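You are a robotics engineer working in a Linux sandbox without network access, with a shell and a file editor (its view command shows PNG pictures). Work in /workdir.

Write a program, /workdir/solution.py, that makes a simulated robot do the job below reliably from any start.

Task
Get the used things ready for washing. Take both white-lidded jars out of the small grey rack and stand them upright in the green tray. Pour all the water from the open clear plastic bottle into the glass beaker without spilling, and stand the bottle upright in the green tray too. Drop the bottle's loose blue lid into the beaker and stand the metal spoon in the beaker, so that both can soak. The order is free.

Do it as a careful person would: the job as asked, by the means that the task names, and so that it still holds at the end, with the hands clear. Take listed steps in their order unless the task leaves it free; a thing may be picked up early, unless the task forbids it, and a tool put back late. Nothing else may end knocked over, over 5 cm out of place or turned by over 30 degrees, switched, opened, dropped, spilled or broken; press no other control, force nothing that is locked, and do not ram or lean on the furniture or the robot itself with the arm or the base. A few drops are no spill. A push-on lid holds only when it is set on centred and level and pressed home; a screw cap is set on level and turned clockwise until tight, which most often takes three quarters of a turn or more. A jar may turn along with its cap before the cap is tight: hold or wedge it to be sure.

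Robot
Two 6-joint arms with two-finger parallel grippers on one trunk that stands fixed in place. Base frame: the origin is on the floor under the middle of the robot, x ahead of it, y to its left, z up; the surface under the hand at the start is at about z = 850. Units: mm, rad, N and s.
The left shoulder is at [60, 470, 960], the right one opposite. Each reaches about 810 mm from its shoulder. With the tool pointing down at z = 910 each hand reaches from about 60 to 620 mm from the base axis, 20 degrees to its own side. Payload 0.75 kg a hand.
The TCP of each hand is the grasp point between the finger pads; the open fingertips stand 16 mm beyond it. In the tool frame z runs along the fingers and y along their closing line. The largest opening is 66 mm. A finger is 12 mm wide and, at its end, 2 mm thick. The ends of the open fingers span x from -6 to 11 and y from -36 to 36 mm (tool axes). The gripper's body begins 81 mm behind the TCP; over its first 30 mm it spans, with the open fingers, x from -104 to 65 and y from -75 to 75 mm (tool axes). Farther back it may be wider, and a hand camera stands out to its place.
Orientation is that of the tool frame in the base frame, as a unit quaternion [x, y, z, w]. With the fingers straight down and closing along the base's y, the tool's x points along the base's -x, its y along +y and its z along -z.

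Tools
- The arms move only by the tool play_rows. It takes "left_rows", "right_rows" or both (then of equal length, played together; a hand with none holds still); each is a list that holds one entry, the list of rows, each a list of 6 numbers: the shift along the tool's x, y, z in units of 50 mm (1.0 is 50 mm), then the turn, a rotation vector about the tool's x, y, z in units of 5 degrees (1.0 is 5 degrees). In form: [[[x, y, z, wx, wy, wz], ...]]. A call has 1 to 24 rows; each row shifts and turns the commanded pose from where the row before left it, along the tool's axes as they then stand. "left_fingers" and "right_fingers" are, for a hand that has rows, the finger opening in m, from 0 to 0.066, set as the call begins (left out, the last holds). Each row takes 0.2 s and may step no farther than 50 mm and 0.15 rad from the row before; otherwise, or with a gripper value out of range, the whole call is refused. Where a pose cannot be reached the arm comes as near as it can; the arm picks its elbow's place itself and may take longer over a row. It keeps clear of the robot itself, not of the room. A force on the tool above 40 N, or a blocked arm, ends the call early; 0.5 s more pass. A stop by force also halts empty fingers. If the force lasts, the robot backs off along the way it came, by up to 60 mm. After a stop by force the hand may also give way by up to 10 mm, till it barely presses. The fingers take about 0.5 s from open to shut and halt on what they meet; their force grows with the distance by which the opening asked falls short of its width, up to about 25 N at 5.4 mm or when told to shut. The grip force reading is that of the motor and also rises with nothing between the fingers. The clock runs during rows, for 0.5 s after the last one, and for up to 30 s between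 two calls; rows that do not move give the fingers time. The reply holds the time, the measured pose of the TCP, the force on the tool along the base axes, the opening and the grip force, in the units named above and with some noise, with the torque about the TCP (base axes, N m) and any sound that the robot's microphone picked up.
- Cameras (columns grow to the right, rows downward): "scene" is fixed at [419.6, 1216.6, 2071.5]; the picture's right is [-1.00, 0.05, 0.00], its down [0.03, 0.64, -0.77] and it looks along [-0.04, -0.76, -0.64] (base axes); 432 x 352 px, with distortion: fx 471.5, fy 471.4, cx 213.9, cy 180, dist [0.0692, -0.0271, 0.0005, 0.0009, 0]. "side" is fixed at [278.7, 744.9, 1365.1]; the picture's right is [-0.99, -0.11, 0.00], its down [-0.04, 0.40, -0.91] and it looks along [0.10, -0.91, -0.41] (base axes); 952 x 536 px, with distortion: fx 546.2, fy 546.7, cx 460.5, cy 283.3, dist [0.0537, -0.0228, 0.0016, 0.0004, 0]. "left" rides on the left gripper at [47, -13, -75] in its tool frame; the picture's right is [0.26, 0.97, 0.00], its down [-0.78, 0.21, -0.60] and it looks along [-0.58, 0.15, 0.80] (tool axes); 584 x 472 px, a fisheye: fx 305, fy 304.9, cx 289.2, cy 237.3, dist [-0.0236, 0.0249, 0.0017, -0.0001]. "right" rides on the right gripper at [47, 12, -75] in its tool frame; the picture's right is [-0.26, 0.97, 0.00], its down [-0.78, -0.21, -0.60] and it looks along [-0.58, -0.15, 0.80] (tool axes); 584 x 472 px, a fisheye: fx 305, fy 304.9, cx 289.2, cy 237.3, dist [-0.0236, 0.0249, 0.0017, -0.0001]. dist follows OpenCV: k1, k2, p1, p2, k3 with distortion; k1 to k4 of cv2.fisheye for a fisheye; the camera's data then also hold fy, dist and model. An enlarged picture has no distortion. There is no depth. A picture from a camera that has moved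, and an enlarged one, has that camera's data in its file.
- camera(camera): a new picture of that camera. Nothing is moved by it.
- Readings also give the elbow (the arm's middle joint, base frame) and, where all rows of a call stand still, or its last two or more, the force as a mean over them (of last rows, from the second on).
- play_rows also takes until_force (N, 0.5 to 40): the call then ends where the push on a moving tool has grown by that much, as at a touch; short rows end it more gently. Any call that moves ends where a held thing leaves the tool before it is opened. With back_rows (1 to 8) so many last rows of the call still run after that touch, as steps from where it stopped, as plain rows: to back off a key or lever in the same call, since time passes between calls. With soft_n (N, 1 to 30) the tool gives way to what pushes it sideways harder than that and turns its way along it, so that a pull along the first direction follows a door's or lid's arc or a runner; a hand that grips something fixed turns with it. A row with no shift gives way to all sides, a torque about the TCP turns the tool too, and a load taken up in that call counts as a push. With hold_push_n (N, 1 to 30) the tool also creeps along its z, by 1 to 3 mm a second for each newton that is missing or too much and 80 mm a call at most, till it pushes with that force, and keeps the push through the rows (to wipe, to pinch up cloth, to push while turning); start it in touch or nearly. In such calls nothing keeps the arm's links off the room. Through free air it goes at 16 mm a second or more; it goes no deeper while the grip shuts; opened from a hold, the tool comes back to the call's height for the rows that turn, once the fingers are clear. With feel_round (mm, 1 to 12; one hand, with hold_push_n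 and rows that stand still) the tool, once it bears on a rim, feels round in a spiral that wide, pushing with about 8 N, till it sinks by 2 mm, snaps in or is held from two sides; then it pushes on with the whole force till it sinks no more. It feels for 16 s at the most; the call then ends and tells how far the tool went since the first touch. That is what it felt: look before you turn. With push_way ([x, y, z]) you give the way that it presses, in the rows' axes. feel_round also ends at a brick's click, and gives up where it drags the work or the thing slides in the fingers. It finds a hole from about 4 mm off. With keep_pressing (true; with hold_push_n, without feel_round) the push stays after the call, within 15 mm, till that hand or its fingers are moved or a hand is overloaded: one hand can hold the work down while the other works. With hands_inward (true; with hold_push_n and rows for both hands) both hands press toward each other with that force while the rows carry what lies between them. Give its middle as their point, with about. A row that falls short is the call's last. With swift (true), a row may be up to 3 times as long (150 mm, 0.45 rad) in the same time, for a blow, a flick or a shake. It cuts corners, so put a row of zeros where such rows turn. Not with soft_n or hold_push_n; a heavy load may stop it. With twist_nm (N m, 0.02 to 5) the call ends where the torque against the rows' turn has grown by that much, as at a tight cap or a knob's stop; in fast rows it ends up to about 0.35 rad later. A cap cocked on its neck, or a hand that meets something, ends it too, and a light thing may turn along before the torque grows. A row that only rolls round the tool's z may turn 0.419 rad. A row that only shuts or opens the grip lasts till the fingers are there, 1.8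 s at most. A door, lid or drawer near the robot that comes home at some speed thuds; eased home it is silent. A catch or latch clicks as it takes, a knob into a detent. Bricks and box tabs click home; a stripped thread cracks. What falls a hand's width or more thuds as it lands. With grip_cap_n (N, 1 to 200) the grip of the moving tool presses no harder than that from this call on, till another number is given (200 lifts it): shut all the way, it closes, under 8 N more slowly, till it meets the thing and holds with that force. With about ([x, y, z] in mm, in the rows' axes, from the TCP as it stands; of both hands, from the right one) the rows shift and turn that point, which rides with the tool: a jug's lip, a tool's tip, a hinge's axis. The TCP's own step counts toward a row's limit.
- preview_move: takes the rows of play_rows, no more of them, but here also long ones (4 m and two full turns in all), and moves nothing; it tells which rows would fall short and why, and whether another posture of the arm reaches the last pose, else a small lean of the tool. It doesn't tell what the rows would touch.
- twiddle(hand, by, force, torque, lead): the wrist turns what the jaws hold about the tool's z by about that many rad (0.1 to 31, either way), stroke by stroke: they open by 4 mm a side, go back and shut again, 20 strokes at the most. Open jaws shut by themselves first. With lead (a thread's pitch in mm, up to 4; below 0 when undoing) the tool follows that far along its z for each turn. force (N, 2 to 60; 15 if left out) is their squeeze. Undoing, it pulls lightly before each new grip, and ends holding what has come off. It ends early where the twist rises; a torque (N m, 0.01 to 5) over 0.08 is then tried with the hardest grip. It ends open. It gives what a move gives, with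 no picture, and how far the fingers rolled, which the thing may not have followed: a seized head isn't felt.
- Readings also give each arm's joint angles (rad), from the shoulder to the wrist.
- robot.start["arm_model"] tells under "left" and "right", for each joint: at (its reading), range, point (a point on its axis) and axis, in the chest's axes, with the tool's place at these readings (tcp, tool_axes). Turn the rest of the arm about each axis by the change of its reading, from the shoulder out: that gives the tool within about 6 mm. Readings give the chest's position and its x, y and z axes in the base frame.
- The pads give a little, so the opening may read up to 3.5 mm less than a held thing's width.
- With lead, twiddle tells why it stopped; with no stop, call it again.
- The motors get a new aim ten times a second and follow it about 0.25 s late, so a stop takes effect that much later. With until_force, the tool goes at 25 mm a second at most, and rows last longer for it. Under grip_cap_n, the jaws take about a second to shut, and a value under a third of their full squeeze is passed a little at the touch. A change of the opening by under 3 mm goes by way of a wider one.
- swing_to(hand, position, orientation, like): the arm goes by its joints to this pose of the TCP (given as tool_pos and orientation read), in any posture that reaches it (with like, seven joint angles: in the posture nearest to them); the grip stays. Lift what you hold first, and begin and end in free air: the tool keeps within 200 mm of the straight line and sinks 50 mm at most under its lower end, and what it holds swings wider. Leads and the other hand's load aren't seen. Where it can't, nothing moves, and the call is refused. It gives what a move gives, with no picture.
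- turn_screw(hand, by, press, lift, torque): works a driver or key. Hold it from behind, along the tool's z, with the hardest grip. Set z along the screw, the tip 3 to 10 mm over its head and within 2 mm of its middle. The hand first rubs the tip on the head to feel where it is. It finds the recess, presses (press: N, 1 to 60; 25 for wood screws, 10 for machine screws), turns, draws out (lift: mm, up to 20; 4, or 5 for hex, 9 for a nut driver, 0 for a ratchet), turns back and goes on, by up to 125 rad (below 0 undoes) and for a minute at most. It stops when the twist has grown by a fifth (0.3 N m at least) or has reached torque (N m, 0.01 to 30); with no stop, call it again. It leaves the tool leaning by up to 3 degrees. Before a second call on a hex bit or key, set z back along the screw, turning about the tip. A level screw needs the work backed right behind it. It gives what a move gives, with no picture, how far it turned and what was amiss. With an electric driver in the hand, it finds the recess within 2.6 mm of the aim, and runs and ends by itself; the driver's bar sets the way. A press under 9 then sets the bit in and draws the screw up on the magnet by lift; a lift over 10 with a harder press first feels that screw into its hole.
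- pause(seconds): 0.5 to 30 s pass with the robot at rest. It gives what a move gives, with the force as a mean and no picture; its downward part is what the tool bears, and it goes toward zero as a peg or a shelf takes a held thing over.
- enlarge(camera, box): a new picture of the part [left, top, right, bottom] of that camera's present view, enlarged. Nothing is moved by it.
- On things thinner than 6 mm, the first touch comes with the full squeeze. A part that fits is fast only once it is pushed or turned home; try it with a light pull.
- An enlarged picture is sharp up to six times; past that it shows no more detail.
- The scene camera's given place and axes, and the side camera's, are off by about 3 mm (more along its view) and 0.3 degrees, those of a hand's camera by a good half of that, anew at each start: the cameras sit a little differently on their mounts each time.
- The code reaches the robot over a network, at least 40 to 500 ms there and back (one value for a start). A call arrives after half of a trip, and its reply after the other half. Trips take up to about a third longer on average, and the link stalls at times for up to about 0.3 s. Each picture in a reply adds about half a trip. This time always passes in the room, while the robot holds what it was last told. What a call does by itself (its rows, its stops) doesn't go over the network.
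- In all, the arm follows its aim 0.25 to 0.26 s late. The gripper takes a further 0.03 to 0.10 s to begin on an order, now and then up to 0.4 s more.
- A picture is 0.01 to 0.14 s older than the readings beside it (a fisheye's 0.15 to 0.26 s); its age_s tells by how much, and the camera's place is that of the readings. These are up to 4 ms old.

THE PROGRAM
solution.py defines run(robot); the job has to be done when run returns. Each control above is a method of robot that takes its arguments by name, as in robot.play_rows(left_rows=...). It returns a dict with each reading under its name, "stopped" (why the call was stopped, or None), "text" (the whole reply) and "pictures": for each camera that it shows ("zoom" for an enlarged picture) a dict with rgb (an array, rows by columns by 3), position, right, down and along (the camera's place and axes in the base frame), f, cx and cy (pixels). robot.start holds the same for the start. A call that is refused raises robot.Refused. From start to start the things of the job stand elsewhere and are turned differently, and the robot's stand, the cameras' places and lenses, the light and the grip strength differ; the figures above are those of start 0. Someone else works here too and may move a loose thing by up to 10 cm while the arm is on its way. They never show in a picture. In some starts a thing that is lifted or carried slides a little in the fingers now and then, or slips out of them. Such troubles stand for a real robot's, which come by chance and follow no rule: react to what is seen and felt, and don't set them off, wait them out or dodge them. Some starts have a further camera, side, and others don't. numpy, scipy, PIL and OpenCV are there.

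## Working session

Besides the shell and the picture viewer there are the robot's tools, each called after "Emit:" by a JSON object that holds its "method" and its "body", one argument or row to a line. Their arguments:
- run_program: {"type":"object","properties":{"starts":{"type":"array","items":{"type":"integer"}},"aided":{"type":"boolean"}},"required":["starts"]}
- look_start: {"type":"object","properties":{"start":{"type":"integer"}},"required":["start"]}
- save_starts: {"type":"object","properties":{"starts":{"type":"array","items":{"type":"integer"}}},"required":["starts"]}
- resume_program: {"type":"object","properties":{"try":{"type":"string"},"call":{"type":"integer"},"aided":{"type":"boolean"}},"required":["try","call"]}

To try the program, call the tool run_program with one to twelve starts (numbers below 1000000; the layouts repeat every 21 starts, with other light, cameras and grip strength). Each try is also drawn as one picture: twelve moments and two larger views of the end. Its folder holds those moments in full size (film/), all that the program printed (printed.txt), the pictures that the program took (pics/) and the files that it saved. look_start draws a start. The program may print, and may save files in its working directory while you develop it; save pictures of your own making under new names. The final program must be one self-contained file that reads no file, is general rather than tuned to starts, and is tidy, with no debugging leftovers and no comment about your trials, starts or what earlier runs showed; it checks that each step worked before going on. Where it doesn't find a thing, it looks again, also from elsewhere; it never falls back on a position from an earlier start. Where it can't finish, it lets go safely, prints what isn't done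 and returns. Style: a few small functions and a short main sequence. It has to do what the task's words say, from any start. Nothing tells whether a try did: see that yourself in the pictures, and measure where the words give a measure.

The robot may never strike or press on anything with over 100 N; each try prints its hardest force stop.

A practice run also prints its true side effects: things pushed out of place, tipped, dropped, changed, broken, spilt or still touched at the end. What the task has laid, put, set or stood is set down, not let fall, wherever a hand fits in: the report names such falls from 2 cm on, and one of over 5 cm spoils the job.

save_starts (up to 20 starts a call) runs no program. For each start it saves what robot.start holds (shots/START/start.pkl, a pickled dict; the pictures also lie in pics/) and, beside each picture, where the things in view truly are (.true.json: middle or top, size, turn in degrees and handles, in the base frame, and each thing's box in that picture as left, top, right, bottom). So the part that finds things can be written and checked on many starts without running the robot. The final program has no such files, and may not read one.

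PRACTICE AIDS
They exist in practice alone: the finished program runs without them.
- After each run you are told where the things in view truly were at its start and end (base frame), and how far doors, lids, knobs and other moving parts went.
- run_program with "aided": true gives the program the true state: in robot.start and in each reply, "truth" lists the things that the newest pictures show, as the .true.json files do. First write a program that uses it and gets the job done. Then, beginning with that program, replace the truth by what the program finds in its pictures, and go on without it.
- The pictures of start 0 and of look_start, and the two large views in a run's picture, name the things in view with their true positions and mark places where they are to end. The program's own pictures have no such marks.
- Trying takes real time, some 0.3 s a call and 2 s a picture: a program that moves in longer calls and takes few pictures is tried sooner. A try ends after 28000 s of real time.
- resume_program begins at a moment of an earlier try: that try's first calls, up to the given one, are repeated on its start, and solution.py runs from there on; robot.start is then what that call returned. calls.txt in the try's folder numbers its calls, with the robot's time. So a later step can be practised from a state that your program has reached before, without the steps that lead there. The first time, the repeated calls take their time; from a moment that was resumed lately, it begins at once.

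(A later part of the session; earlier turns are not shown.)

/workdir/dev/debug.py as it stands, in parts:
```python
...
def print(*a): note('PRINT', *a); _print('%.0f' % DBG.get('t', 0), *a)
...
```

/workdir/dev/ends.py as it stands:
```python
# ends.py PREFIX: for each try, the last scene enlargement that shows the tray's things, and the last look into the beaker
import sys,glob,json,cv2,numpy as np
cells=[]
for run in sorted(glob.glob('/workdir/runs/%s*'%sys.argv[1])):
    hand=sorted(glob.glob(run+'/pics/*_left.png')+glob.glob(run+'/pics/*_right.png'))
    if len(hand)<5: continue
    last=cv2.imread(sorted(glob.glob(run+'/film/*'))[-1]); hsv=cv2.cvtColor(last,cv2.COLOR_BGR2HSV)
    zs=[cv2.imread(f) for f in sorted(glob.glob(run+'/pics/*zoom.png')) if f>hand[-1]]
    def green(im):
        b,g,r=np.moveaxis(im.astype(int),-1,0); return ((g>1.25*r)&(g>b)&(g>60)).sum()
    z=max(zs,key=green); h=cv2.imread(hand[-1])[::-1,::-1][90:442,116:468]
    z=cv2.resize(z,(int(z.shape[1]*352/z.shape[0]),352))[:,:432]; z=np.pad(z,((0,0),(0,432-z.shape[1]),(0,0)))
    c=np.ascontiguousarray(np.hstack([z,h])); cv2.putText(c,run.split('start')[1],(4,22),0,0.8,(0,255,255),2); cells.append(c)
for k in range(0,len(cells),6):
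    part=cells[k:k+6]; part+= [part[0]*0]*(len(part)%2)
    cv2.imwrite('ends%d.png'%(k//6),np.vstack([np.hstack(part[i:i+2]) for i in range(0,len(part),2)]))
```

Emit:
{"method": "run_program", "body": {
  "starts": [83,84,85,86,87,88,89,90,92,93,94,95]
}}

```text
start 83: the program ran to its end; ended at 420 s after 202 calls; force stops 0; side effects: none; picture: runs/021_start83/film.png
truly, at the start (base frame, mm): rinse water bottle middle [578.0, -272.0, 897.0], turned 105.0 degrees; lab beaker middle [345.0, -91.0, 897.0], turned -21.0 degrees; jar tray top [565.0, -40.0, 854.0], turned -84.0 degrees; slurry jar middle [401.0, 180.0, 878.0], turned -90.0 degrees; sample jar middle [401.0, 100.0, 878.0], turned -50.0 degrees; water bottle lid middle [320.0, 40.0, 855.0], turned -90.0 degrees; powder spoon middle [435.0, -227.0, 857.0], turned -96.0 degrees; ethanol pump middle [595.0, 450.0, 1046.0], slid to -0.0 (shut 0.0, open 20.0); ethanol dispenser middle [571.0, 450.0, 936.0], turned -90.0 degrees; back button middle [602.0, -375.0, 1018.0], slid to -0.0 (shut 0.0, open 4.0); jar lid middle [401.0, 180.0, 901.0], turned -90.0 degrees; jar lid middle [401.0, 100.0, 901.0], turned -50.0 degrees; lab balance side door middle [490.0, 829.0, 1042.0], slid to 0.0 (shut 0.0, open 108.0); next button middle [602.0, -430.0, 1018.0], slid to -0.0 (shut 0.0, open 4.0); grit pot middle [600.0, 575.0, 880.0], turned -90.0 degrees
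truly, at the end (base frame, mm): rinse water bottle middle [590.0, -68.0, 901.0], turned 142.0 degrees; lab beaker middle [345.0, -91.0, 897.0], turned -21.0 degrees; jar tray top [565.0, -40.0, 854.0], turned -84.0 degrees; slurry jar middle [536.0, -12.0, 878.0], turned -151.0 degrees; sample jar middle [590.0, 25.0, 878.0], turned -97.0 degrees; water bottle lid middle [352.0, -101.0, 859.0], turned -95.0 degrees; powder spoon middle [333.0, -75.0, 928.0], turned -46.0 degrees; mixer time dial middle [379.0, -794.0, 888.0], turned to 0.0 degrees (shut 0.0, open 90.0); mixer start button middle [384.0, -753.0, 890.0], slid to -0.0 (shut 0.0, open 4.0); lab balance side door middle [490.0, 829.0, 1042.0], slid to 0.0 (shut 0.0, open 108.0)
truly, parts that move: ethanol pump slides from 0 (shut) to 20 (open) mm: -0 at the start, -0 to -0 on the way, -0 at the end; back button slides from 0 (shut) to 4 (open) mm: -0 at the start, -0 to -0 on the way, -0 at the end; lab balance side door slides from 0 (shut) to 108 (open) mm: 0 at the start, 0 to 0 on the way, 0 at the end; next button slides from 0 (shut) to 4 (open) mm: -0 at the start, -0 to -0 on the way, -0 at the end; lab balance tare button slides from 0 (shut) to 2 (open) mm: -0 at the start, -0 to -0 on the way, -0 at the end; mixer start button slides from 0 (shut) to 4 (open) mm: -0 at the start, -0 to -0 on the way, -0 at the end; mixer time dial turns from 0 (shut) to 90 (open) degrees: 0 at the start, 0 to 0 on the way, 0 at the end; cell light switch turns from 0 (shut) to 90 (open) degrees: 90 at the start, 90 to 90 on the way, 90 at the end

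start 84: the program ran to its end; ended at 491 s after 219 calls; force stops 0; side effects: none; picture: runs/021_start84/film.png
truly, at the start (base frame, mm): rinse water bottle middle [480.0, -71.0, 897.0], turned -87.0 degrees; lab beaker middle [351.0, 21.0, 897.0], turned 116.0 degrees; jar tray top [608.0, 80.0, 854.0], turned -100.0 degrees; slurry jar middle [401.0, 280.0, 878.0], turned -90.0 degrees; sample jar middle [401.0, 200.0, 878.0], turned -50.0 degrees; water bottle lid middle [320.0, 140.0, 855.0], turned -90.0 degrees; powder spoon middle [295.0, -204.0, 857.0], turned -78.0 degrees; emergency stop button middle [580.0, -440.0, 1093.0], slid to 0.0 (shut 0.0, open 8.0); mixer hood middle [500.0, -645.0, 977.0], turned to -0.0 degrees (shut 0.0, open 80.0); cell power switch middle [598.0, -440.0, 1016.0], turned to 90.0 degrees (shut 0.0, open 90.0); jar lid middle [401.0, 200.0, 901.0], turned -50.0 degrees; mixer start button middle [384.0, -653.0, 890.0], slid to -0.0 (shut 0.0, open 4.0); cell light switch middle [597.0, -385.0, 1016.0], turned to 90.0 degrees (shut 0.0, open 90.0); mixer cup middle [500.0, -645.0, 940.0], turned to -0.0 degrees (shut 0.0, open 360.0); jar lid middle [401.0, 280.0, 901.0], turned -90.0 degrees; mixer time dial middle [379.0, -694.0, 888.0], turned to 0.0 degrees (shut 0.0, open 90.0)
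truly, at the end (base frame, mm): rinse water bottle middle [599.0, 23.0, 901.0], turned -113.0 degrees; lab beaker middle [351.0, 21.0, 897.0], turned 116.0 degrees; jar tray top [608.0, 80.0, 854.0], turned -100.0 degrees; slurry jar middle [643.0, 107.0, 878.0], turned -18.0 degrees; sample jar middle [585.0, 120.0, 878.0], turned -61.0 degrees; water bottle lid middle [361.0, 28.0, 869.0], turned -130.0 degrees; powder spoon middle [354.0, 31.0, 914.0], turned -135.0 degrees; mixer time dial middle [379.0, -694.0, 888.0], turned to 0.0 degrees (shut 0.0, open 90.0); lab balance side door middle [490.0, 929.0, 1042.0], slid to 0.0 (shut 0.0, open 108.0)
truly, parts that move: emergency stop button slides from 0 (shut) to 8 (open) mm: 0 at the start, 0 to 0 on the way, 0 at the end; mixer hood turns from 0 (shut) to 80 (open) degrees: -0 at the start, -0 to -0 on the way, -0 at the end; cell power switch turns from 0 (shut) to 90 (open) degrees: 90 at the start, 90 to 90 on the way, 90 at the end; mixer start button slides from 0 (shut) to 4 (open) mm: -0 at the start, -0 to -0 on the way, -0 at the end; cell light switch turns from 0 (shut) to 90 (open) degrees: 90 at the start, 90 to 90 on the way, 90 at the end; mixer cup turns from 0 (shut) to 360 (open) degrees: -0 at the start, -0 to -0 on the way, -0 at the end; mixer time dial turns from 0 (shut) to 90 (open) degrees: 0 at the start, 0 to 0 on the way, 0 at the end; next button slides from 0 (shut) to 4 (open) mm: -0 at the start, -0 to -0 on the way, -0 at the end
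Trouble: the fingers missed the spoon

start 85: the program ran to its end; ended at 356 s after 194 calls; force stops 0; side effects: none; picture: runs/021_start85/film.png
truly, at the start (base frame, mm): rinse water bottle middle [538.0, -228.0, 897.0], turned -179.0 degrees; lab beaker middle [407.0, 11.0, 897.0], turned 14.0 degrees; jar tray top [563.0, -72.0, 854.0], turned -79.0 degrees; slurry jar middle [451.0, 230.0, 878.0], turned -90.0 degrees; sample jar middle [451.0, 150.0, 878.0], turned -50.0 degrees; water bottle lid middle [370.0, 90.0, 855.0], turned -90.0 degrees; powder spoon middle [384.0, -237.0, 857.0], turned 124.0 degrees; emergency stop button middle [630.0, -490.0, 1093.0], slid to 0.0 (shut 0.0, open 8.0); ethanol pump middle [645.0, 500.0, 1046.0], slid to -0.0 (shut 0.0, open 20.0); cell power switch middle [648.0, -490.0, 1016.0], turned to 90.0 degrees (shut 0.0, open 90.0); cell light switch middle [647.0, -435.0, 1016.0], turned to 90.0 degrees (shut 0.0, open 90.0); jar lid middle [451.0, 230.0, 901.0], turned -90.0 degrees; mixer hood middle [550.0, -695.0, 977.0], turned to -0.0 degrees (shut 0.0, open 80.0); next button middle [652.0, -380.0, 1018.0], slid to -0.0 (shut 0.0, open 4.0); mixer cup middle [550.0, -695.0, 940.0], turned to -0.0 degrees (shut 0.0, open 360.0); crucible middle [583.0, -490.0, 872.0], turned -53.0 degrees
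truly, at the end (base frame, mm): rinse water bottle middle [567.0, -125.0, 901.0], turned 114.0 degrees; lab beaker middle [407.0, 11.0, 897.0], turned 14.0 degrees; jar tray top [563.0, -72.0, 854.0], turned -80.0 degrees; slurry jar middle [520.0, -16.0, 878.0], turned -90.0 degrees; sample jar middle [589.0, -37.0, 878.0], turned -114.0 degrees; water bottle lid middle [421.0, 4.0, 886.0], turned -74.0 degrees; powder spoon middle [417.0, 14.0, 914.0], turned -172.0 degrees; mixer time dial middle [429.0, -744.0, 888.0], turned to 0.0 degrees (shut 0.0, open 90.0)
truly, parts that move: emergency stop button slides from 0 (shut) to 8 (open) mm: 0 at the start, 0 to 0 on the way, 0 at the end; ethanol pump slides from 0 (shut) to 20 (open) mm: -0 at the start, -0 to -0 on the way, -0 at the end; cell power switch turns from 0 (shut) to 90 (open) degrees: 90 at the start, 90 to 90 on the way, 90 at the end; cell light switch turns from 0 (shut) to 90 (open) degrees: 90 at the start, 90 to 90 on the way, 90 at the end; mixer hood turns from 0 (shut) to 80 (open) degrees: -0 at the start, -0 to -0 on the way, -0 at the end; next button slides from 0 (shut) to 4 (open) mm: -0 at the start, -0 to -0 on the way, -0 at the end; mixer cup turns from 0 (shut) to 360 (open) degrees: -0 at the start, -0 to -0 on the way, -0 at the end; mixer time dial turns from 0 (shut) to 90 (open) degrees: 0 at the start, 0 to 0 on the way, 0 at the end

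start 86: the program ran to its end; ended at 436 s after 217 calls; force stops 0; side effects: none; picture: runs/021_start86/film.png
truly, at the start (base frame, mm): rinse water bottle middle [536.0, -131.0, 897.0], turned 82.0 degrees; lab beaker middle [456.0, 89.0, 897.0], turned -51.0 degrees; jar tray top [630.0, 159.0, 854.0], turned -96.0 degrees; slurry jar middle [401.0, 280.0, 878.0], turned -90.0 degrees; sample jar middle [401.0, 200.0, 878.0], turned -50.0 degrees; water bottle lid middle [320.0, 140.0, 855.0], turned -90.0 degrees; powder spoon middle [347.0, -215.0, 857.0], turned 75.0 degrees; emergency stop button middle [580.0, -440.0, 1093.0], slid to 0.0 (shut 0.0, open 8.0); jar lid middle [401.0, 200.0, 901.0], turned -50.0 degrees; jar lid middle [401.0, 280.0, 901.0], turned -90.0 degrees; mixer hood middle [500.0, -645.0, 977.0], turned to -0.0 degrees (shut 0.0, open 80.0); cell power switch middle [598.0, -440.0, 1016.0], turned to 90.0 degrees (shut 0.0, open 90.0); mixer start button middle [384.0, -653.0, 890.0], slid to -0.0 (shut 0.0, open 4.0); cell light switch middle [597.0, -385.0, 1016.0], turned to 90.0 degrees (shut 0.0, open 90.0); mixer cup middle [500.0, -645.0, 940.0], turned to -0.0 degrees (shut 0.0, open 360.0); mixer time dial middle [379.0, -694.0, 888.0], turned to 0.0 degrees (shut 0.0, open 90.0)
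truly, at the end (base frame, mm): rinse water bottle middle [651.0, 124.0, 901.0], turned 93.0 degrees; lab beaker middle [456.0, 89.0, 897.0], turned -52.0 degrees; jar tray top [630.0, 159.0, 854.0], turned -96.0 degrees; slurry jar middle [663.0, 222.0, 878.0], turned -53.0 degrees; sample jar middle [598.0, 197.0, 878.0], turned -37.0 degrees; water bottle lid middle [466.0, 95.0, 868.0], turned -89.0 degrees; powder spoon middle [463.0, 93.0, 914.0], turned -142.0 degrees; mixer time dial middle [379.0, -694.0, 888.0], turned to 0.0 degrees (shut 0.0, open 90.0); mixer start button middle [384.0, -653.0, 890.0], slid to -0.0 (shut 0.0, open 4.0)
truly, parts that move: emergency stop button slides from 0 (shut) to 8 (open) mm: 0 at the start, 0 to 0 on the way, 0 at the end; mixer hood turns from 0 (shut) to 80 (open) degrees: -0 at the start, -0 to -0 on the way, -0 at the end; cell power switch turns from 0 (shut) to 90 (open) degrees: 90 at the start, 90 to 90 on the way, 90 at the end; mixer start button slides from 0 (shut) to 4 (open) mm: -0 at the start, -0 to -0 on the way, -0 at the end; cell light switch turns from 0 (shut) to 90 (open) degrees: 90 at the start, 90 to 90 on the way, 90 at the end; mixer cup turns from 0 (shut) to 360 (open) degrees: -0 at the start, -0 to -0 on the way, -0 at the end; mixer time dial turns from 0 (shut) to 90 (open) degrees: 0 at the start, 0 to 0 on the way, 0 at the end; next button slides from 0 (shut) to 4 (open) mm: -0 at the start, -0 to -0 on the way, -0 at the end

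start 87: the program ran to its end; ended at 467 s after 198 calls; force stops 0; side effects: none; picture: runs/021_start87/film.png
truly, at the start (base frame, mm): rinse water bottle middle [570.0, -86.0, 897.0], turned -106.0 degrees; lab beaker middle [377.0, -59.0, 897.0], turned -11.0 degrees; jar tray top [590.0, 134.0, 854.0], turned 96.0 degrees; slurry jar middle [401.0, 230.0, 878.0], turned -90.0 degrees; sample jar middle [401.0, 150.0, 878.0], turned -50.0 degrees; water bottle lid middle [320.0, 90.0, 855.0], turned -90.0 degrees; powder spoon middle [342.0, -347.0, 857.0], turned -172.0 degrees; ethanol pump middle [595.0, 500.0, 1046.0], slid to -0.0 (shut 0.0, open 20.0); jar lid middle [401.0, 230.0, 901.0], turned -90.0 degrees; ethanol dispenser middle [571.0, 500.0, 936.0], turned -90.0 degrees; jar lid middle [401.0, 150.0, 901.0], turned -50.0 degrees; back button middle [602.0, -325.0, 1018.0], slid to -0.0 (shut 0.0, open 4.0); ball pot middle [600.0, 395.0, 880.0], turned -90.0 degrees
truly, at the end (base frame, mm): rinse water bottle middle [575.0, 74.0, 901.0], turned -94.0 degrees; lab beaker middle [377.0, -59.0, 897.0], turned -11.0 degrees; jar tray top [590.0, 133.0, 854.0], turned 96.0 degrees; slurry jar middle [557.0, 157.0, 878.0], turned -91.0 degrees; sample jar middle [618.0, 168.0, 878.0], turned -86.0 degrees; water bottle lid middle [392.0, -62.0, 889.0], turned -102.0 degrees; powder spoon middle [387.0, -56.0, 914.0], turned -160.0 degrees; mixer time dial middle [379.0, -744.0, 888.0], turned to 0.0 degrees (shut 0.0, open 90.0); mixer start button middle [384.0, -703.0, 890.0], slid to -0.0 (shut 0.0, open 4.0); lab balance side door middle [490.0, 879.0, 1042.0], slid to 0.0 (shut 0.0, open 108.0)
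truly, parts that move: ethanol pump slides from 0 (shut) to 20 (open) mm: -0 at the start, -0 to -0 on the way, -0 at the end; back button slides from 0 (shut) to 4 (open) mm: -0 at the start, -0 to -0 on the way, -0 at the end; lab balance tare button slides from 0 (shut) to 2 (open) mm: -0 at the start, -0 to -0 on the way, -0 at the end; lab balance side door slides from 0 (shut) to 108 (open) mm: 0 at the start, 0 to 0 on the way, 0 at the end; mixer start button slides from 0 (shut) to 4 (open) mm: -0 at the start, -0 to -0 on the way, -0 at the end; mixer time dial turns from 0 (shut) to 90 (open) degrees: 0 at the start, 0 to 0 on the way, 0 at the end; mixer hood turns from 0 (shut) to 80 (open) degrees: -0 at the start, -0 to -0 on the way, -0 at the end; mixer cup turns from 0 (shut) to 360 (open) degrees: -0 at the start, -0 to -0 on the way, -0 at the end

start 88: the program ran to its end; ended at 348 s after 185 calls; force stops 0; side effects: none; picture: runs/021_start88/film.png
truly, at the start (base frame, mm): rinse water bottle middle [525.0, -202.0, 897.0], turned -112.0 degrees; lab beaker middle [310.0, -52.0, 897.0], turned 94.0 degrees; jar tray top [596.0, 31.0, 854.0], turned -105.0 degrees; slurry jar middle [401.0, 180.0, 878.0], turned -90.0 degrees; sample jar middle [401.0, 100.0, 878.0], turned -50.0 degrees; water bottle lid middle [320.0, 40.0, 855.0], turned -90.0 degrees; powder spoon middle [301.0, -184.0, 857.0], turned -62.0 degrees; ethanol pump middle [595.0, 450.0, 1046.0], slid to -0.0 (shut 0.0, open 20.0); jar lid middle [401.0, 100.0, 901.0], turned -50.0 degrees; ethanol dispenser middle [571.0, 450.0, 936.0], turned -90.0 degrees; jar lid middle [401.0, 180.0, 901.0], turned -90.0 degrees; lab balance side door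 middle [490.0, 829.0, 1042.0], slid to 0.0 (shut 0.0, open 108.0); grit pot middle [600.0, 575.0, 880.0], turned -90.0 degrees
truly, at the end (base frame, mm): rinse water bottle middle [583.0, -25.0, 901.0], turned -112.0 degrees; lab beaker middle [297.0, -34.0, 897.0], turned 90.0 degrees; jar tray top [596.0, 31.0, 854.0], turned -105.0 degrees; slurry jar middle [576.0, 69.0, 878.0], turned -114.0 degrees; sample jar middle [633.0, 55.0, 878.0], turned -86.0 degrees; water bottle lid middle [301.0, -35.0, 859.0], turned -101.0 degrees; powder spoon middle [311.0, -49.0, 929.0], turned 132.0 degrees; mixer time dial middle [379.0, -794.0, 888.0], turned to 0.0 degrees (shut 0.0, open 90.0); mixer start button middle [384.0, -753.0, 890.0], slid to -0.0 (shut 0.0, open 4.0)
truly, parts that move: ethanol pump slides from 0 (shut) to 20 (open) mm: -0 at the start, -0 to -0 on the way, -0 at the end; lab balance side door slides from 0 (shut) to 108 (open) mm: 0 at the start, 0 to 0 on the way, 0 at the end; lab balance tare button slides from 0 (shut) to 2 (open) mm: -0 at the start, -0 to -0 on the way, -0 at the end; mixer start button slides from 0 (shut) to 4 (open) mm: -0 at the start, -0 to -0 on the way, -0 at the end; mixer time dial turns from 0 (shut) to 90 (open) degrees: 0 at the start, 0 to 0 on the way, 0 at the end; back button slides from 0 (shut) to 4 (open) mm: -0 at the start, -0 to -0 on the way, -0 at the end; next button slides from 0 (shut) to 4 (open) mm: -0 at the start, -0 to -0 on the way, -0 at the end; cell light switch turns from 0 (shut) to 90 (open) degrees: 90 at the start, 90 to 90 on the way, 90 at the end

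start 89: the program ran to its end; ended at 384 s after 201 calls; force stops 0; side effects: none; picture: runs/021_start89/film.png
truly, at the start (base frame, mm): rinse water bottle middle [587.0, -97.0, 897.0], turned 133.0 degrees; lab beaker middle [444.0, -51.0, 897.0], turned -49.0 degrees; jar tray top [597.0, 67.0, 854.0], turned -97.0 degrees; slurry jar middle [401.0, 230.0, 878.0], turned -90.0 degrees; sample jar middle [401.0, 150.0, 878.0], turned -50.0 degrees; water bottle lid middle [320.0, 90.0, 855.0], turned -90.0 degrees; powder spoon middle [399.0, -274.0, 857.0], turned 14.0 degrees; ethanol pump middle [595.0, 500.0, 1046.0], slid to -0.0 (shut 0.0, open 20.0); jar lid middle [401.0, 230.0, 901.0], turned -90.0 degrees; ethanol dispenser middle [571.0, 500.0, 936.0], turned -90.0 degrees; jar lid middle [401.0, 150.0, 901.0], turned -50.0 degrees; back button middle [602.0, -325.0, 1018.0], slid to -0.0 (shut 0.0, open 4.0); ball pot middle [600.0, 395.0, 880.0], turned -90.0 degrees
truly, at the end (base frame, mm): rinse water bottle middle [594.0, 10.0, 901.0], turned 145.0 degrees; lab beaker middle [444.0, -51.0, 897.0], turned -49.0 degrees; jar tray top [597.0, 67.0, 854.0], turned -97.0 degrees; slurry jar middle [632.0, 92.0, 878.0], turned -18.0 degrees; sample jar middle [577.0, 136.0, 878.0], turned -24.0 degrees; water bottle lid middle [448.0, -64.0, 859.0], turned -103.0 degrees; powder spoon middle [441.0, -30.0, 928.0], turned -81.0 degrees; mixer time dial middle [379.0, -744.0, 888.0], turned to 0.0 degrees (shut 0.0, open 90.0); mixer start button middle [384.0, -703.0, 890.0], slid to -0.0 (shut 0.0, open 4.0); lab balance side door middle [490.0, 879.0, 1042.0], slid to 0.0 (shut 0.0, open 108.0)
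truly, parts that move: ethanol pump slides from 0 (shut) to 20 (open) mm: -0 at the start, -0 to -0 on the way, -0 at the end; back button slides from 0 (shut) to 4 (open) mm: -0 at the start, -0 to -0 on the way, -0 at the end; lab balance tare button slides from 0 (shut) to 2 (open) mm: -0 at the start, -0 to -0 on the way, -0 at the end; lab balance side door slides from 0 (shut) to 108 (open) mm: 0 at the start, 0 to 0 on the way, 0 at the end; mixer start button slides from 0 (shut) to 4 (open) mm: -0 at the start, -0 to -0 on the way, -0 at the end; mixer time dial turns from 0 (shut) to 90 (open) degrees: 0 at the start, 0 to 0 on the way, 0 at the end; mixer hood turns from 0 (shut) to 80 (open) degrees: -0 at the start, -0 to -0 on the way, -0 at the end; mixer cup turns from 0 (shut) to 360 (open) degrees: -0 at the start, -0 to -0 on the way, -0 at the end

start 90: the program ran to its end; ended at 407 s after 178 calls; force stops 0; side effects: none; picture: runs/021_start90/film.png
truly, at the start (base frame, mm): rinse water bottle middle [614.0, -185.0, 897.0], turned 137.0 degrees; lab beaker middle [321.0, -55.0, 897.0], turned -180.0 degrees; jar tray top [599.0, 15.0, 854.0], turned -103.0 degrees; slurry jar middle [401.0, 230.0, 878.0], turned -90.0 degrees; sample jar middle [401.0, 150.0, 878.0], turned -50.0 degrees; water bottle lid middle [320.0, 90.0, 855.0], turned -90.0 degrees; powder spoon middle [338.0, -234.0, 857.0], turned 44.0 degrees; emergency stop button middle [580.0, -490.0, 1093.0], slid to 0.0 (shut 0.0, open 8.0); ethanol pump middle [595.0, 500.0, 1046.0], slid to -0.0 (shut 0.0, open 20.0); cell power switch middle [598.0, -490.0, 1016.0], turned to 90.0 degrees (shut 0.0, open 90.0); cell light switch middle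 [597.0, -435.0, 1016.0], turned to 90.0 degrees (shut 0.0, open 90.0); next button middle [602.0, -380.0, 1018.0], slid to -0.0 (shut 0.0, open 4.0); mixer hood middle [500.0, -695.0, 977.0], turned to -0.0 degrees (shut 0.0, open 80.0); back button middle [602.0, -325.0, 1018.0], slid to -0.0 (shut 0.0, open 4.0); mixer start button middle [384.0, -703.0, 890.0], slid to -0.0 (shut 0.0, open 4.0); jar lid middle [401.0, 230.0, 901.0], turned -90.0 degrees
truly, at the end (base frame, mm): rinse water bottle middle [591.0, -32.0, 901.0], turned -164.0 degrees; lab beaker middle [321.0, -55.0, 897.0], turned -180.0 degrees; jar tray top [600.0, 16.0, 854.0], turned -103.0 degrees; slurry jar middle [579.0, 54.0, 878.0], turned -149.0 degrees; sample jar middle [646.0, 70.0, 878.0], turned -126.0 degrees; water bottle lid middle [320.0, -66.0, 859.0], turned -104.0 degrees; powder spoon middle [307.0, -36.0, 928.0], turned -63.0 degrees; lab balance tare button middle [371.0, 920.0, 911.0], slid to -0.0 (shut 0.0, open 2.0); mixer time dial middle [379.0, -744.0, 888.0], turned to 0.0 degrees (shut 0.0, open 90.0); mixer start button middle [384.0, -703.0, 890.0], slid to -0.0 (shut 0.0, open 4.0); lab balance side door middle [490.0, 879.0, 1042.0], slid to 0.0 (shut 0.0, open 108.0)
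truly, parts that move: emergency stop button slides from 0 (shut) to 8 (open) mm: 0 at the start, 0 to 0 on the way, 0 at the end; ethanol pump slides from 0 (shut) to 20 (open) mm: -0 at the start, -0 to -0 on the way, -0 at the end; cell power switch turns from 0 (shut) to 90 (open) degrees: 90 at the start, 90 to 90 on the way, 90 at the end; cell light switch turns from 0 (shut) to 90 (open) degrees: 90 at the start, 90 to 90 on the way, 90 at the end; next button slides from 0 (shut) to 4 (open) mm: -0 at the start, -0 to -0 on the way, -0 at the end; mixer hood turns from 0 (shut) to 80 (open) degrees: -0 at the start, -0 to -0 on the way, -0 at the end; back button slides from 0 (shut) to 4 (open) mm: -0 at the start, -0 to -0 on the way, -0 at the end; mixer start button slides from 0 (shut) to 4 (open) mm: -0 at the start, -0 to -0 on the way, -0 at the end

start 92: the program ran to its end; ended at 379 s after 192 calls; force stops 0; side effects: none; picture: runs/021_start92/film.png
truly, at the start (base frame, mm): rinse water bottle middle [519.0, -196.0, 897.0], turned -148.0 degrees; lab beaker middle [272.0, -65.0, 897.0], turned 180.0 degrees; jar tray top [590.0, 86.0, 854.0], turned 96.0 degrees; slurry jar middle [401.0, 180.0, 878.0], turned -90.0 degrees; sample jar middle [401.0, 100.0, 878.0], turned -50.0 degrees; water bottle lid middle [320.0, 40.0, 855.0], turned -90.0 degrees; powder spoon middle [355.0, -237.0, 857.0], turned -131.0 degrees; ethanol pump middle [595.0, 450.0, 1046.0], slid to -0.0 (shut 0.0, open 20.0); ethanol dispenser middle [571.0, 450.0, 936.0], turned -90.0 degrees; jar lid middle [401.0, 100.0, 901.0], turned -50.0 degrees; jar lid middle [401.0, 180.0, 901.0], turned -90.0 degrees; lab balance side door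 middle [490.0, 829.0, 1042.0], slid to 0.0 (shut 0.0, open 108.0); grit pot middle [600.0, 575.0, 880.0], turned -90.0 degrees
truly, at the end (base frame, mm): rinse water bottle middle [578.0, 26.0, 901.0], turned -147.0 degrees; lab beaker middle [272.0, -65.0, 897.0], turned 180.0 degrees; jar tray top [590.0, 86.0, 854.0], turned 96.0 degrees; slurry jar middle [621.0, 119.0, 878.0], turned -90.0 degrees; sample jar middle [559.0, 113.0, 878.0], turned -39.0 degrees; water bottle lid middle [275.0, -75.0, 859.0], turned -107.0 degrees; powder spoon middle [254.0, -52.0, 927.0], turned -36.0 degrees; mixer time dial middle [379.0, -794.0, 888.0], turned to 0.0 degrees (shut 0.0, open 90.0); mixer start button middle [384.0, -753.0, 890.0], slid to -0.0 (shut 0.0, open 4.0); lab balance side door middle [490.0, 829.0, 1042.0], slid to 0.0 (shut 0.0, open 108.0)
truly, parts that move: ethanol pump slides from 0 (shut) to 20 (open) mm: -0 at the start, -0 to -0 on the way, -0 at the end; lab balance side door slides from 0 (shut) to 108 (open) mm: 0 at the start, 0 to 0 on the way, 0 at the end; lab balance tare button slides from 0 (shut) to 2 (open) mm: -0 at the start, -0 to -0 on the way, -0 at the end; mixer start button slides from 0 (shut) to 4 (open) mm: -0 at the start, -0 to -0 on the way, -0 at the end; mixer time dial turns from 0 (shut) to 90 (open) degrees: 0 at the start, 0 to 0 on the way, 0 at the end; mixer hood turns from 0 (shut) to 80 (open) degrees: -0 at the start, -0 to -0 on the way, -0 at the end; mixer cup turns from 0 (shut) to 360 (open) degrees: -0 at the start, -0 to -0 on the way, -0 at the end; emergency stop button slides from 0 (shut) to 8 (open) mm: 0 at the start, 0 to 0 on the way, 0 at the end

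start 93: the program ran to its end; ended at 453 s after 218 calls; force stops 0; side effects: none; picture: runs/021_start93/film.png
truly, at the start (base frame, mm): rinse water bottle middle [519.0, -69.0, 897.0], turned -91.0 degrees; lab beaker middle [340.0, 45.0, 897.0], turned 116.0 degrees; jar tray top [591.0, 145.0, 854.0], turned -80.0 degrees; slurry jar middle [401.0, 280.0, 878.0], turned -90.0 degrees; sample jar middle [401.0, 200.0, 878.0], turned -50.0 degrees; water bottle lid middle [320.0, 140.0, 855.0], turned -90.0 degrees; powder spoon middle [358.0, -301.0, 857.0], turned 7.0 degrees; emergency stop button middle [580.0, -440.0, 1093.0], slid to 0.0 (shut 0.0, open 8.0); jar lid middle [401.0, 200.0, 901.0], turned -50.0 degrees; mixer hood middle [500.0, -645.0, 977.0], turned to -0.0 degrees (shut 0.0, open 80.0); jar lid middle [401.0, 280.0, 901.0], turned -90.0 degrees; cell power switch middle [598.0, -440.0, 1016.0], turned to 90.0 degrees (shut 0.0, open 90.0); mixer start button middle [384.0, -653.0, 890.0], slid to -0.0 (shut 0.0, open 4.0); cell light switch middle [597.0, -385.0, 1016.0], turned to 90.0 degrees (shut 0.0, open 90.0); mixer cup middle [500.0, -645.0, 940.0], turned to -0.0 degrees (shut 0.0, open 360.0); mixer time dial middle [379.0, -694.0, 888.0], turned to 0.0 degrees (shut 0.0, open 90.0)
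truly, at the end (base frame, mm): rinse water bottle middle [622.0, 95.0, 901.0], turned -92.0 degrees; lab beaker middle [340.0, 45.0, 897.0], turned 116.0 degrees; jar tray top [591.0, 145.0, 854.0], turned -80.0 degrees; slurry jar middle [559.0, 137.0, 878.0], turned -54.0 degrees; sample jar middle [580.0, 209.0, 878.0], turned -49.0 degrees; water bottle lid middle [343.0, 37.0, 859.0], turned -87.0 degrees; powder spoon middle [334.0, 69.0, 928.0], turned -76.0 degrees; mixer time dial middle [379.0, -694.0, 888.0], turned to 0.0 degrees (shut 0.0, open 90.0); mixer start button middle [384.0, -653.0, 890.0], slid to -0.0 (shut 0.0, open 4.0)
truly, parts that move: emergency stop button slides from 0 (shut) to 8 (open) mm: 0 at the start, 0 to 0 on the way, 0 at the end; mixer hood turns from 0 (shut) to 80 (open) degrees: -0 at the start, -0 to -0 on the way, -0 at the end; cell power switch turns from 0 (shut) to 90 (open) degrees: 90 at the start, 90 to 90 on the way, 90 at the end; mixer start button slides from 0 (shut) to 4 (open) mm: -0 at the start, -0 to -0 on the way, -0 at the end; cell light switch turns from 0 (shut) to 90 (open) degrees: 90 at the start, 90 to 90 on the way, 90 at the end; mixer cup turns from 0 (shut) to 360 (open) degrees: -0 at the start, -0 to -0 on the way, -0 at the end; mixer time dial turns from 0 (shut) to 90 (open) degrees: 0 at the start, 0 to 0 on the way, 0 at the end; next button slides from 0 (shut) to 4 (open) mm: -0 at the start, -0 to -0 on the way, -0 at the end
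Trouble: the fingers missed the spoon

start 94: the program ran to its end; ended at 396 s after 178 calls; force stops 0; side effects: none; picture: runs/021_start94/film.png
truly, at the start (base frame, mm): rinse water bottle middle [558.0, -234.0, 897.0], turned 165.0 degrees; lab beaker middle [379.0, -139.0, 897.0], turned 163.0 degrees; jar tray top [555.0, 20.0, 854.0], turned -95.0 degrees; slurry jar middle [401.0, 180.0, 878.0], turned -90.0 degrees; sample jar middle [401.0, 100.0, 878.0], turned -50.0 degrees; water bottle lid middle [320.0, 40.0, 855.0], turned -90.0 degrees; powder spoon middle [294.0, -275.0, 857.0], turned 75.0 degrees; ethanol pump middle [595.0, 450.0, 1046.0], slid to -0.0 (shut 0.0, open 20.0); ethanol dispenser middle [571.0, 450.0, 936.0], turned -90.0 degrees; jar lid middle [401.0, 100.0, 901.0], turned -50.0 degrees; jar lid middle [401.0, 180.0, 901.0], turned -90.0 degrees; lab balance side door middle [490.0, 829.0, 1042.0], slid to 0.0 (shut 0.0, open 108.0); grit pot middle [600.0, 575.0, 880.0], turned -90.0 degrees
truly, at the end (base frame, mm): rinse water bottle middle [549.0, -40.0, 901.0], turned 178.0 degrees; lab beaker middle [379.0, -139.0, 897.0], turned 163.0 degrees; jar tray top [555.0, 20.0, 854.0], turned -95.0 degrees; slurry jar middle [586.0, 50.0, 878.0], turned -91.0 degrees; sample jar middle [526.0, 56.0, 878.0], turned -49.0 degrees; water bottle lid middle [391.0, -148.0, 885.0], turned -135.0 degrees; powder spoon middle [386.0, -141.0, 913.0], turned 167.0 degrees; mixer time dial middle [379.0, -794.0, 888.0], turned to 0.0 degrees (shut 0.0, open 90.0); mixer start button middle [384.0, -753.0, 890.0], slid to -0.0 (shut 0.0, open 4.0); lab balance side door middle [490.0, 829.0, 1042.0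], slid to 0.0 (shut 0.0, open 108.0)
truly, parts that move: ethanol pump slides from 0 (shut) to 20 (open) mm: -0 at the start, -0 to -0 on the way, -0 at the end; lab balance side door slides from 0 (shut) to 108 (open) mm: 0 at the start, 0 to 0 on the way, 0 at the end; lab balance tare button slides from 0 (shut) to 2 (open) mm: -0 at the start, -0 to -0 on the way, -0 at the end; mixer start button slides from 0 (shut) to 4 (open) mm: -0 at the start, -0 to -0 on the way, -0 at the end; mixer time dial turns from 0 (shut) to 90 (open) degrees: 0 at the start, 0 to 0 on the way, 0 at the end; mixer hood turns from 0 (shut) to 80 (open) degrees: -0 at the start, -0 to -0 on the way, -0 at the end; mixer cup turns from 0 (shut) to 360 (open) degrees: -0 at the start, -0 to -0 on the way, -0 at the end; back button slides from 0 (shut) to 4 (open) mm: -0 at the start, -0 to -0 on the way, -0 at the end

start 95: the program ran to its end; ended at 390 s after 187 calls; force stops 0; side effects: none; picture: runs/021_start95/film.png
truly, at the start (base frame, mm): rinse water bottle middle [553.0, -326.0, 897.0], turned -172.0 degrees; lab beaker middle [361.0, -128.0, 897.0], turned -75.0 degrees; jar tray top [553.0, -159.0, 854.0], turned -103.0 degrees; slurry jar middle [401.0, 130.0, 878.0], turned -90.0 degrees; sample jar middle [401.0, 50.0, 878.0], turned -50.0 degrees; water bottle lid middle [320.0, -10.0, 855.0], turned -90.0 degrees; powder spoon middle [419.0, -456.0, 857.0], turned -172.0 degrees; ethanol pump middle [595.0, 400.0, 1046.0], slid to -0.0 (shut 0.0, open 20.0); back button middle [602.0, -425.0, 1018.0], slid to -0.0 (shut 0.0, open 4.0); next button middle [602.0, -480.0, 1018.0], slid to -0.0 (shut 0.0, open 4.0); lab balance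 side door middle [490.0, 779.0, 1042.0], slid to 0.0 (shut 0.0, open 108.0); emergency stop button middle [580.0, -590.0, 1093.0], slid to 0.0 (shut 0.0, open 8.0); cell light switch middle [597.0, -535.0, 1016.0], turned to 90.0 degrees (shut 0.0, open 90.0); ethanol dispenser middle [571.0, 400.0, 936.0], turned -90.0 degrees; cell power switch middle [598.0, -590.0, 1016.0], turned to 90.0 degrees (shut 0.0, open 90.0); grit pot middle [600.0, 525.0, 880.0], turned -90.0 degrees
truly, at the end (base frame, mm): rinse water bottle middle [552.0, -160.0, 901.0], turned -135.0 degrees; lab beaker middle [360.0, -128.0, 897.0], turned -75.0 degrees; jar tray top [552.0, -157.0, 854.0], turned -103.0 degrees; slurry jar middle [537.0, -89.0, 878.0], turned -51.0 degrees; sample jar middle [538.0, -222.0, 878.0], turned -62.0 degrees; water bottle lid middle [359.0, -118.0, 867.0], turned -128.0 degrees; powder spoon middle [358.0, -121.0, 913.0], turned -83.0 degrees; mixer time dial middle [379.0, -844.0, 888.0], turned to 0.0 degrees (shut 0.0, open 90.0); mixer start button middle [384.0, -803.0, 890.0], slid to -0.0 (shut 0.0, open 4.0); lab balance side door middle [490.0, 779.0, 1042.0], slid to 0.0 (shut 0.0, open 108.0)
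truly, parts that move: ethanol pump slides from 0 (shut) to 20 (open) mm: -0 at the start, -0 to -0 on the way, -0 at the end; back button slides from 0 (shut) to 4 (open) mm: -0 at the start, -0 to -0 on the way, -0 at the end; next button slides from 0 (shut) to 4 (open) mm: -0 at the start, -0 to -0 on the way, -0 at the end; lab balance side door slides from 0 (shut) to 108 (open) mm: 0 at the start, 0 to 0 on the way, 0 at the end; emergency stop button slides from 0 (shut) to 8 (open) mm: 0 at the start, 0 to 0 on the way, 0 at the end; cell light switch turns from 0 (shut) to 90 (open) degrees: 90 at the start, 90 to 90 on the way, 90 at the end; cell power switch turns from 0 (shut) to 90 (open) degrees: 90 at the start, 90 to 90 on the way, 90 at the end; lab balance tare button slides from 0 (shut) to 2 (open) mm: -0 at the start, -0 to -0 on the way, -0 at the end
```

```bash
cd /workdir/dev; python3 ends.py 021; cat calls.py; ls /workdir/runs/021_start88 /workdir/runs/021_start88/film; cat /workdir/runs/021_start88/printed.txt | head; ls /workdir/runs/021_start88/pics | grep png | tr '\n' ' '
```

```text
# calls.py RUN arm from to
import sys,pickle,numpy as np
np.set_printoptions(suppress=True,linewidth=200,precision=3)
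L=pickle.load(open(f'/workdir/runs/{sys.argv[1]}/log.pkl','rb')); a=sys.argv[2]
for n in range(int(sys.argv[3]),int(sys.argv[4])+1):
    name,k,r=L['calls'][n-1]
    if 't' not in r: continue
    rows=k.get(a+'_rows')
    print(n,name,r['t'],len(rows[0]) if rows else '',k.get(a+'_fingers',''),'pos',r[a+'_tool_pos'],'F',r[a+'_contact_force'],'M',r[a+'_moment'],'w',r[a+'_width'],'g',r[a+'_finger_force'],np.delete(r[a+'_joint angles'],2), (r['stopped'] or '')[:300])
/workdir/runs/021_start88:
calls.txt
film
film.png
pics
printed.txt
solution.py

/workdir/runs/021_start88/film:
00_0s.png
01_50s.png
02_71s.png
03_84s.png
04_107s.png
05_129s.png
06_156s.png
07_190s.png
08_224s.png
09_252s.png
10_297s.png
11_348s.png
000_left.png 000_right.png 000_scene.png 000_side.png 010_zoom.png 011_zoom.png 012_zoom.png 013_zoom.png 014_zoom.png 015_zoom.png 020_right.png 024_right.png 028_right.png 032_right.png 041_right.png 042_zoom.png 043_zoom.png 057_right.png 061_right.png 064_right.png 065_zoom.png 066_zoom.png 068_zoom.png 069_zoom.png 077_right.png 086_left.png 090_left.png 093_left.png 097_left.png 105_left.png 106_zoom.png 107_zoom.png 108_zoom.png 109_zoom.png 117_left.png 120_left.png 123_left.png 131_left.png 133_zoom.png 134_zoom.png 135_zoom.png 136_zoom.png 143_left.png 147_left.png 150_left.png 159_left.png 160_zoom.png 161_zoom.png 170_left.png 178_right.png 183_right.png 188_right.png 195_right.png 196_zoom.png 197_zoom.png 206_right.png 209_right.png 213_zoom.png 214_zoom.png 215_zoom.png 
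```

View /workdir/runs/021_start88/film.png

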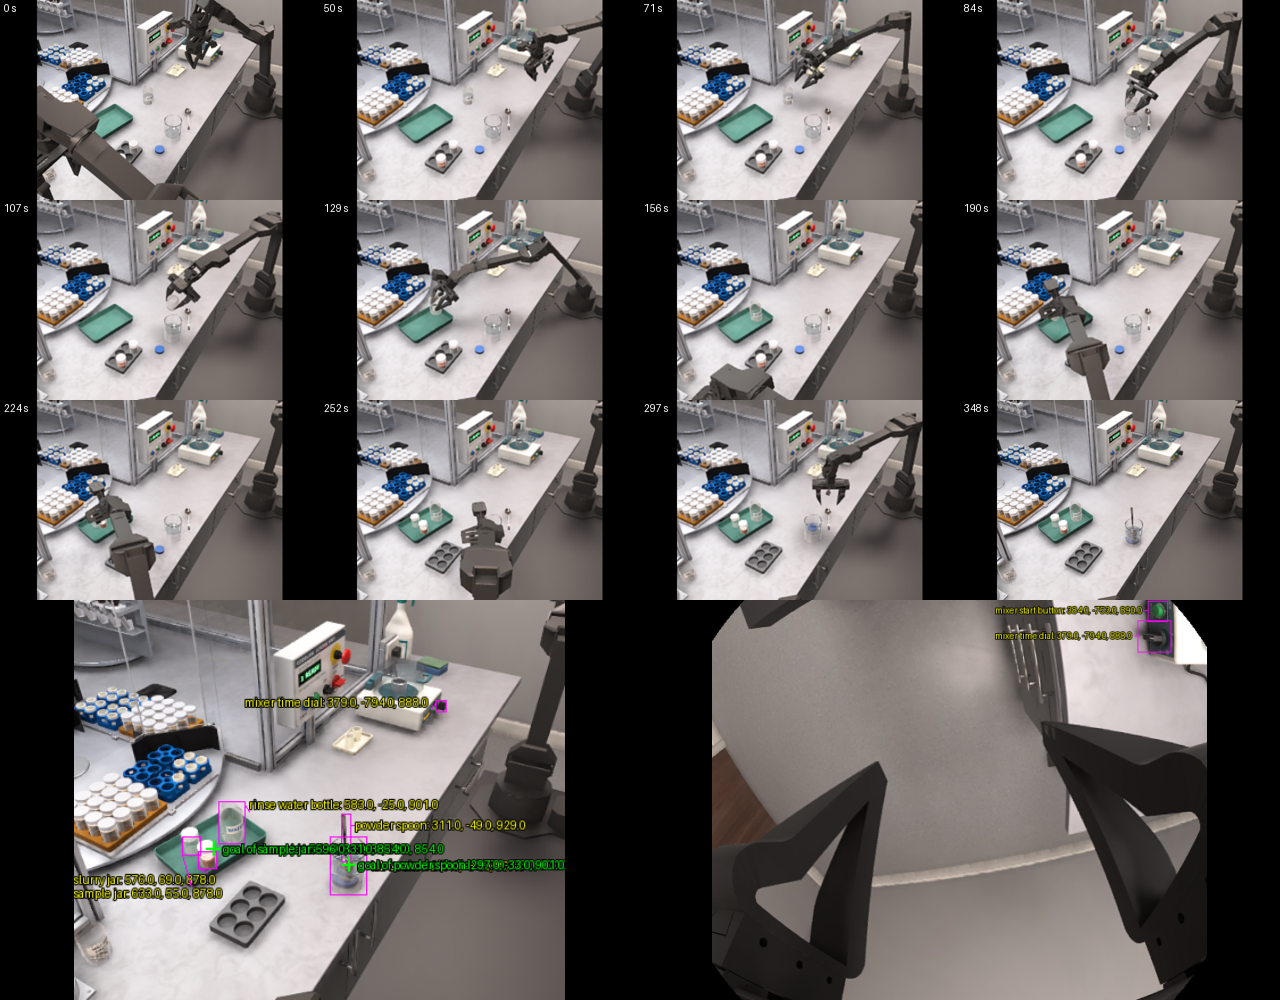

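```bash
cd /workdir/dev && python3 - <<'E'
import cv2,glob,numpy as np
fs=sorted(glob.glob('/workdir/runs/021_start88/film/*'))
im=cv2.imread(fs[0]); print(im.shape)
cs=[]
for f in fs:
    im=cv2.imread(f); h,w=im.shape[:2]; cx,cy=int(w*0.555),int(h*0.62); r=int(w*0.11)
    c=cv2.resize(im[cy-r:cy+r,cx-r:cx+r],(360,360),interpolation=cv2.INTER_CUBIC); cv2.line(c,(0,200),(360,200),(0,255,255),1); cv2.line(c,(180,0),(180,360),(0,255,255),1); cv2.putText(c,f.split('/')[-1],(4,22),0,0.7,(0,0,255),2); cs.append(c)
cv2.imwrite('out.png',np.vstack([np.hstack(cs[i:i+4]) for i in range(0,12,4)]))
E
sed -n '30,66p' /workdir/runs/021_start88/calls.txt | cut -c1-200
```

```text
(400, 640, 3)
30 80.2 s play_rows
31 83.6 s play_rows
32 84.7 s pause
33 84.7 s camera
34 85.1 s enlarge
35 85.2 s enlarge
36 90.7 s play_rows
37 91.7 s play_rows
38 97.2 s play_rows
39 98.1 s play_rows
40 101.7 s pause
41 107.0 s play_rows
42 110.8 s play_rows
43 115.6 s play_rows
44 116.7 s pause
45 116.7 s camera
46 122.5 s play_rows
47 123.6 s pause
48 123.6 s camera
49 127.7 s play_rows
50 128.7 s pause
51 128.7 s camera
52 128.9 s enlarge
53 129.0 s enlarge
54 129.1 s enlarge
55 129.1 s enlarge
56 132.2 s play_rows
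57 133.0 s play_rows
58 133.9 s play_rows
59 136.5 s play_rows
60 137.3 s play_rows
61 138.3 s pause
62 138.3 s camera
63 145.5 s play_rows
64 150.0 s play_rows
65 150.8 s swing_to
66 156.2 s play_rows
```

View /workdir/dev/out.png

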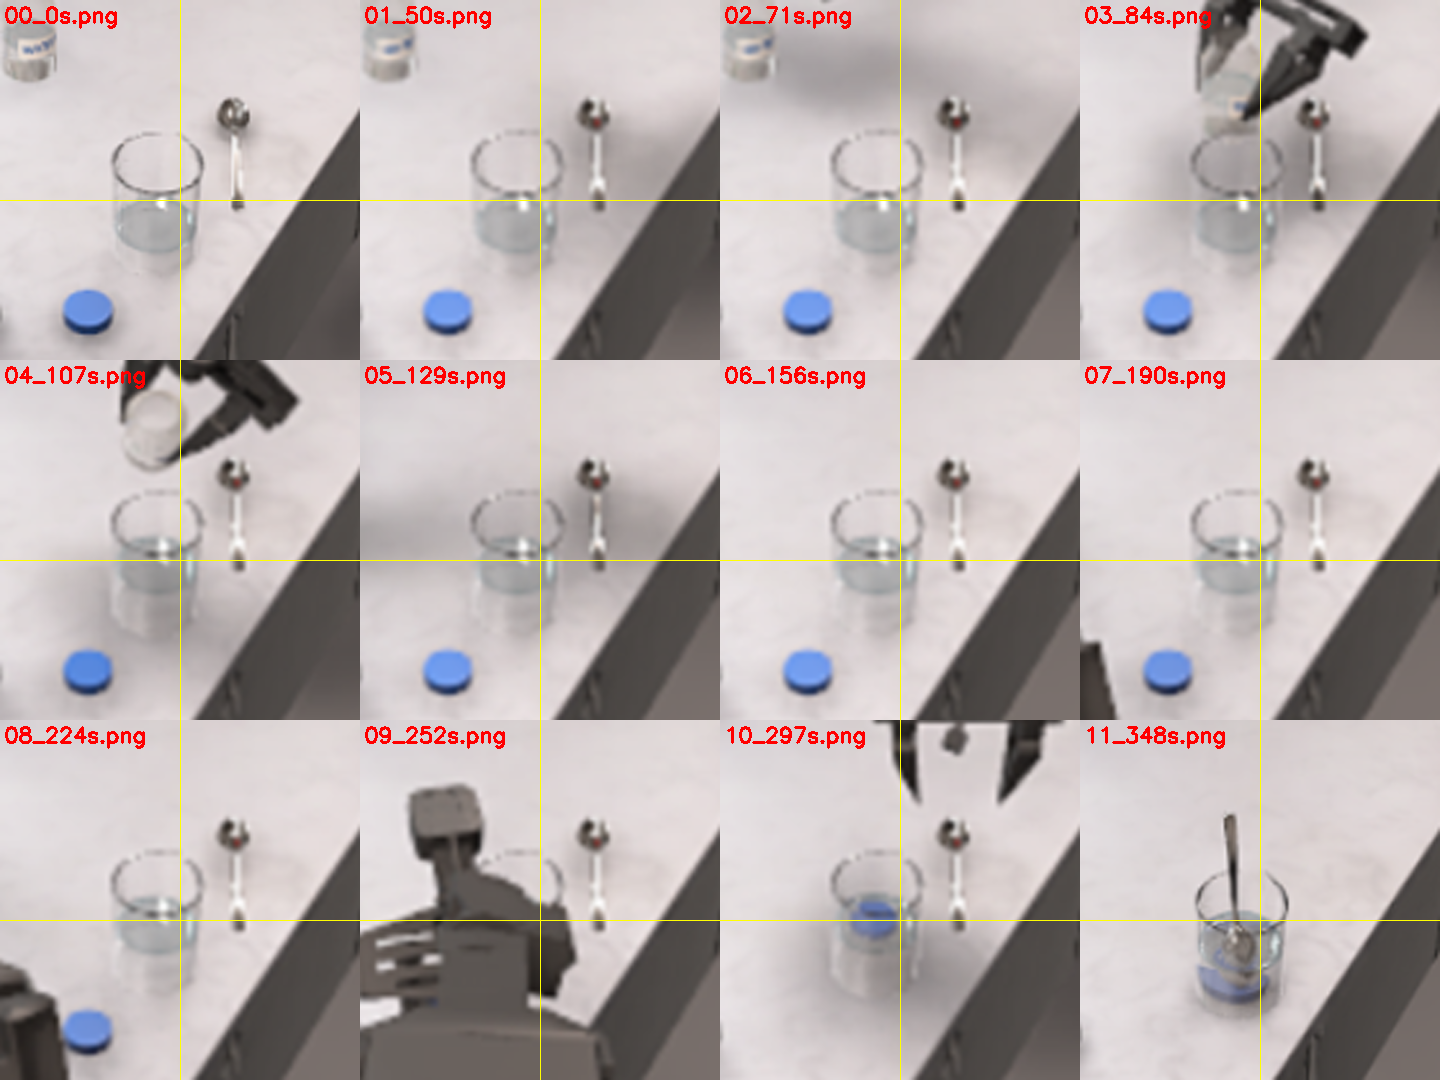

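```bash
cd /workdir/dev && python3 - <<'E'
import cv2,glob,numpy as np
R='/workdir/runs/021_start88/pics/'
cs=[]
for n in ['178_right','183_right','188_right','195_right','196_zoom','197_zoom','206_right','209_right']:
    im=cv2.imread(R+n+'.png')
    if 'right' in n: im=im[::-1,::-1]
    c=cv2.resize(im,(500,404)); cv2.putText(c,n,(4,22),0,0.7,(0,0,255),2); cs.append(c)
cs.append(cs[0]*0)
cv2.imwrite('out.png',np.vstack([np.hstack(cs[i:i+3]) for i in range(0,9,3)]))
E
sed -n '145,186p' /workdir/runs/021_start88/calls.txt | cut -c1-200 | paste - - -
```

```text
145 275.1 s play_rows	146 279.9 s play_rows	147 280.6 s swing_to
148 286.1 s play_rows	149 289.6 s play_rows	150 290.7 s pause
151 290.7 s camera	152 297.0 s play_rows	153 297.7 s play_rows
154 298.8 s pause	155 298.9 s camera	156 300.6 s play_rows
157 303.2 s play_rows	158 304.0 s play_rows	159 305.0 s pause
160 305.1 s camera	161 306.2 s play_rows	162 308.1 s play_rows
163 313.7 s play_rows	164 315.8 s play_rows	165 316.9 s pause
166 316.9 s camera	167 317.1 s enlarge	168 317.2 s enlarge
169 321.0 s play_rows	170 321.9 s play_rows	171 324.1 s play_rows
172 325.6 s play_rows	173 331.1 s play_rows	174 332.0 s play_rows
175 333.1 s pause	176 333.1 s camera	177 336.1 s play_rows
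178 337.1 s pause	179 337.1 s camera	180 343.2 s play_rows
181 346.8 s play_rows	182 347.5 s swing_to	183 347.6 s enlarge
184 347.8 s enlarge	185 347.9 s enlarge	
```

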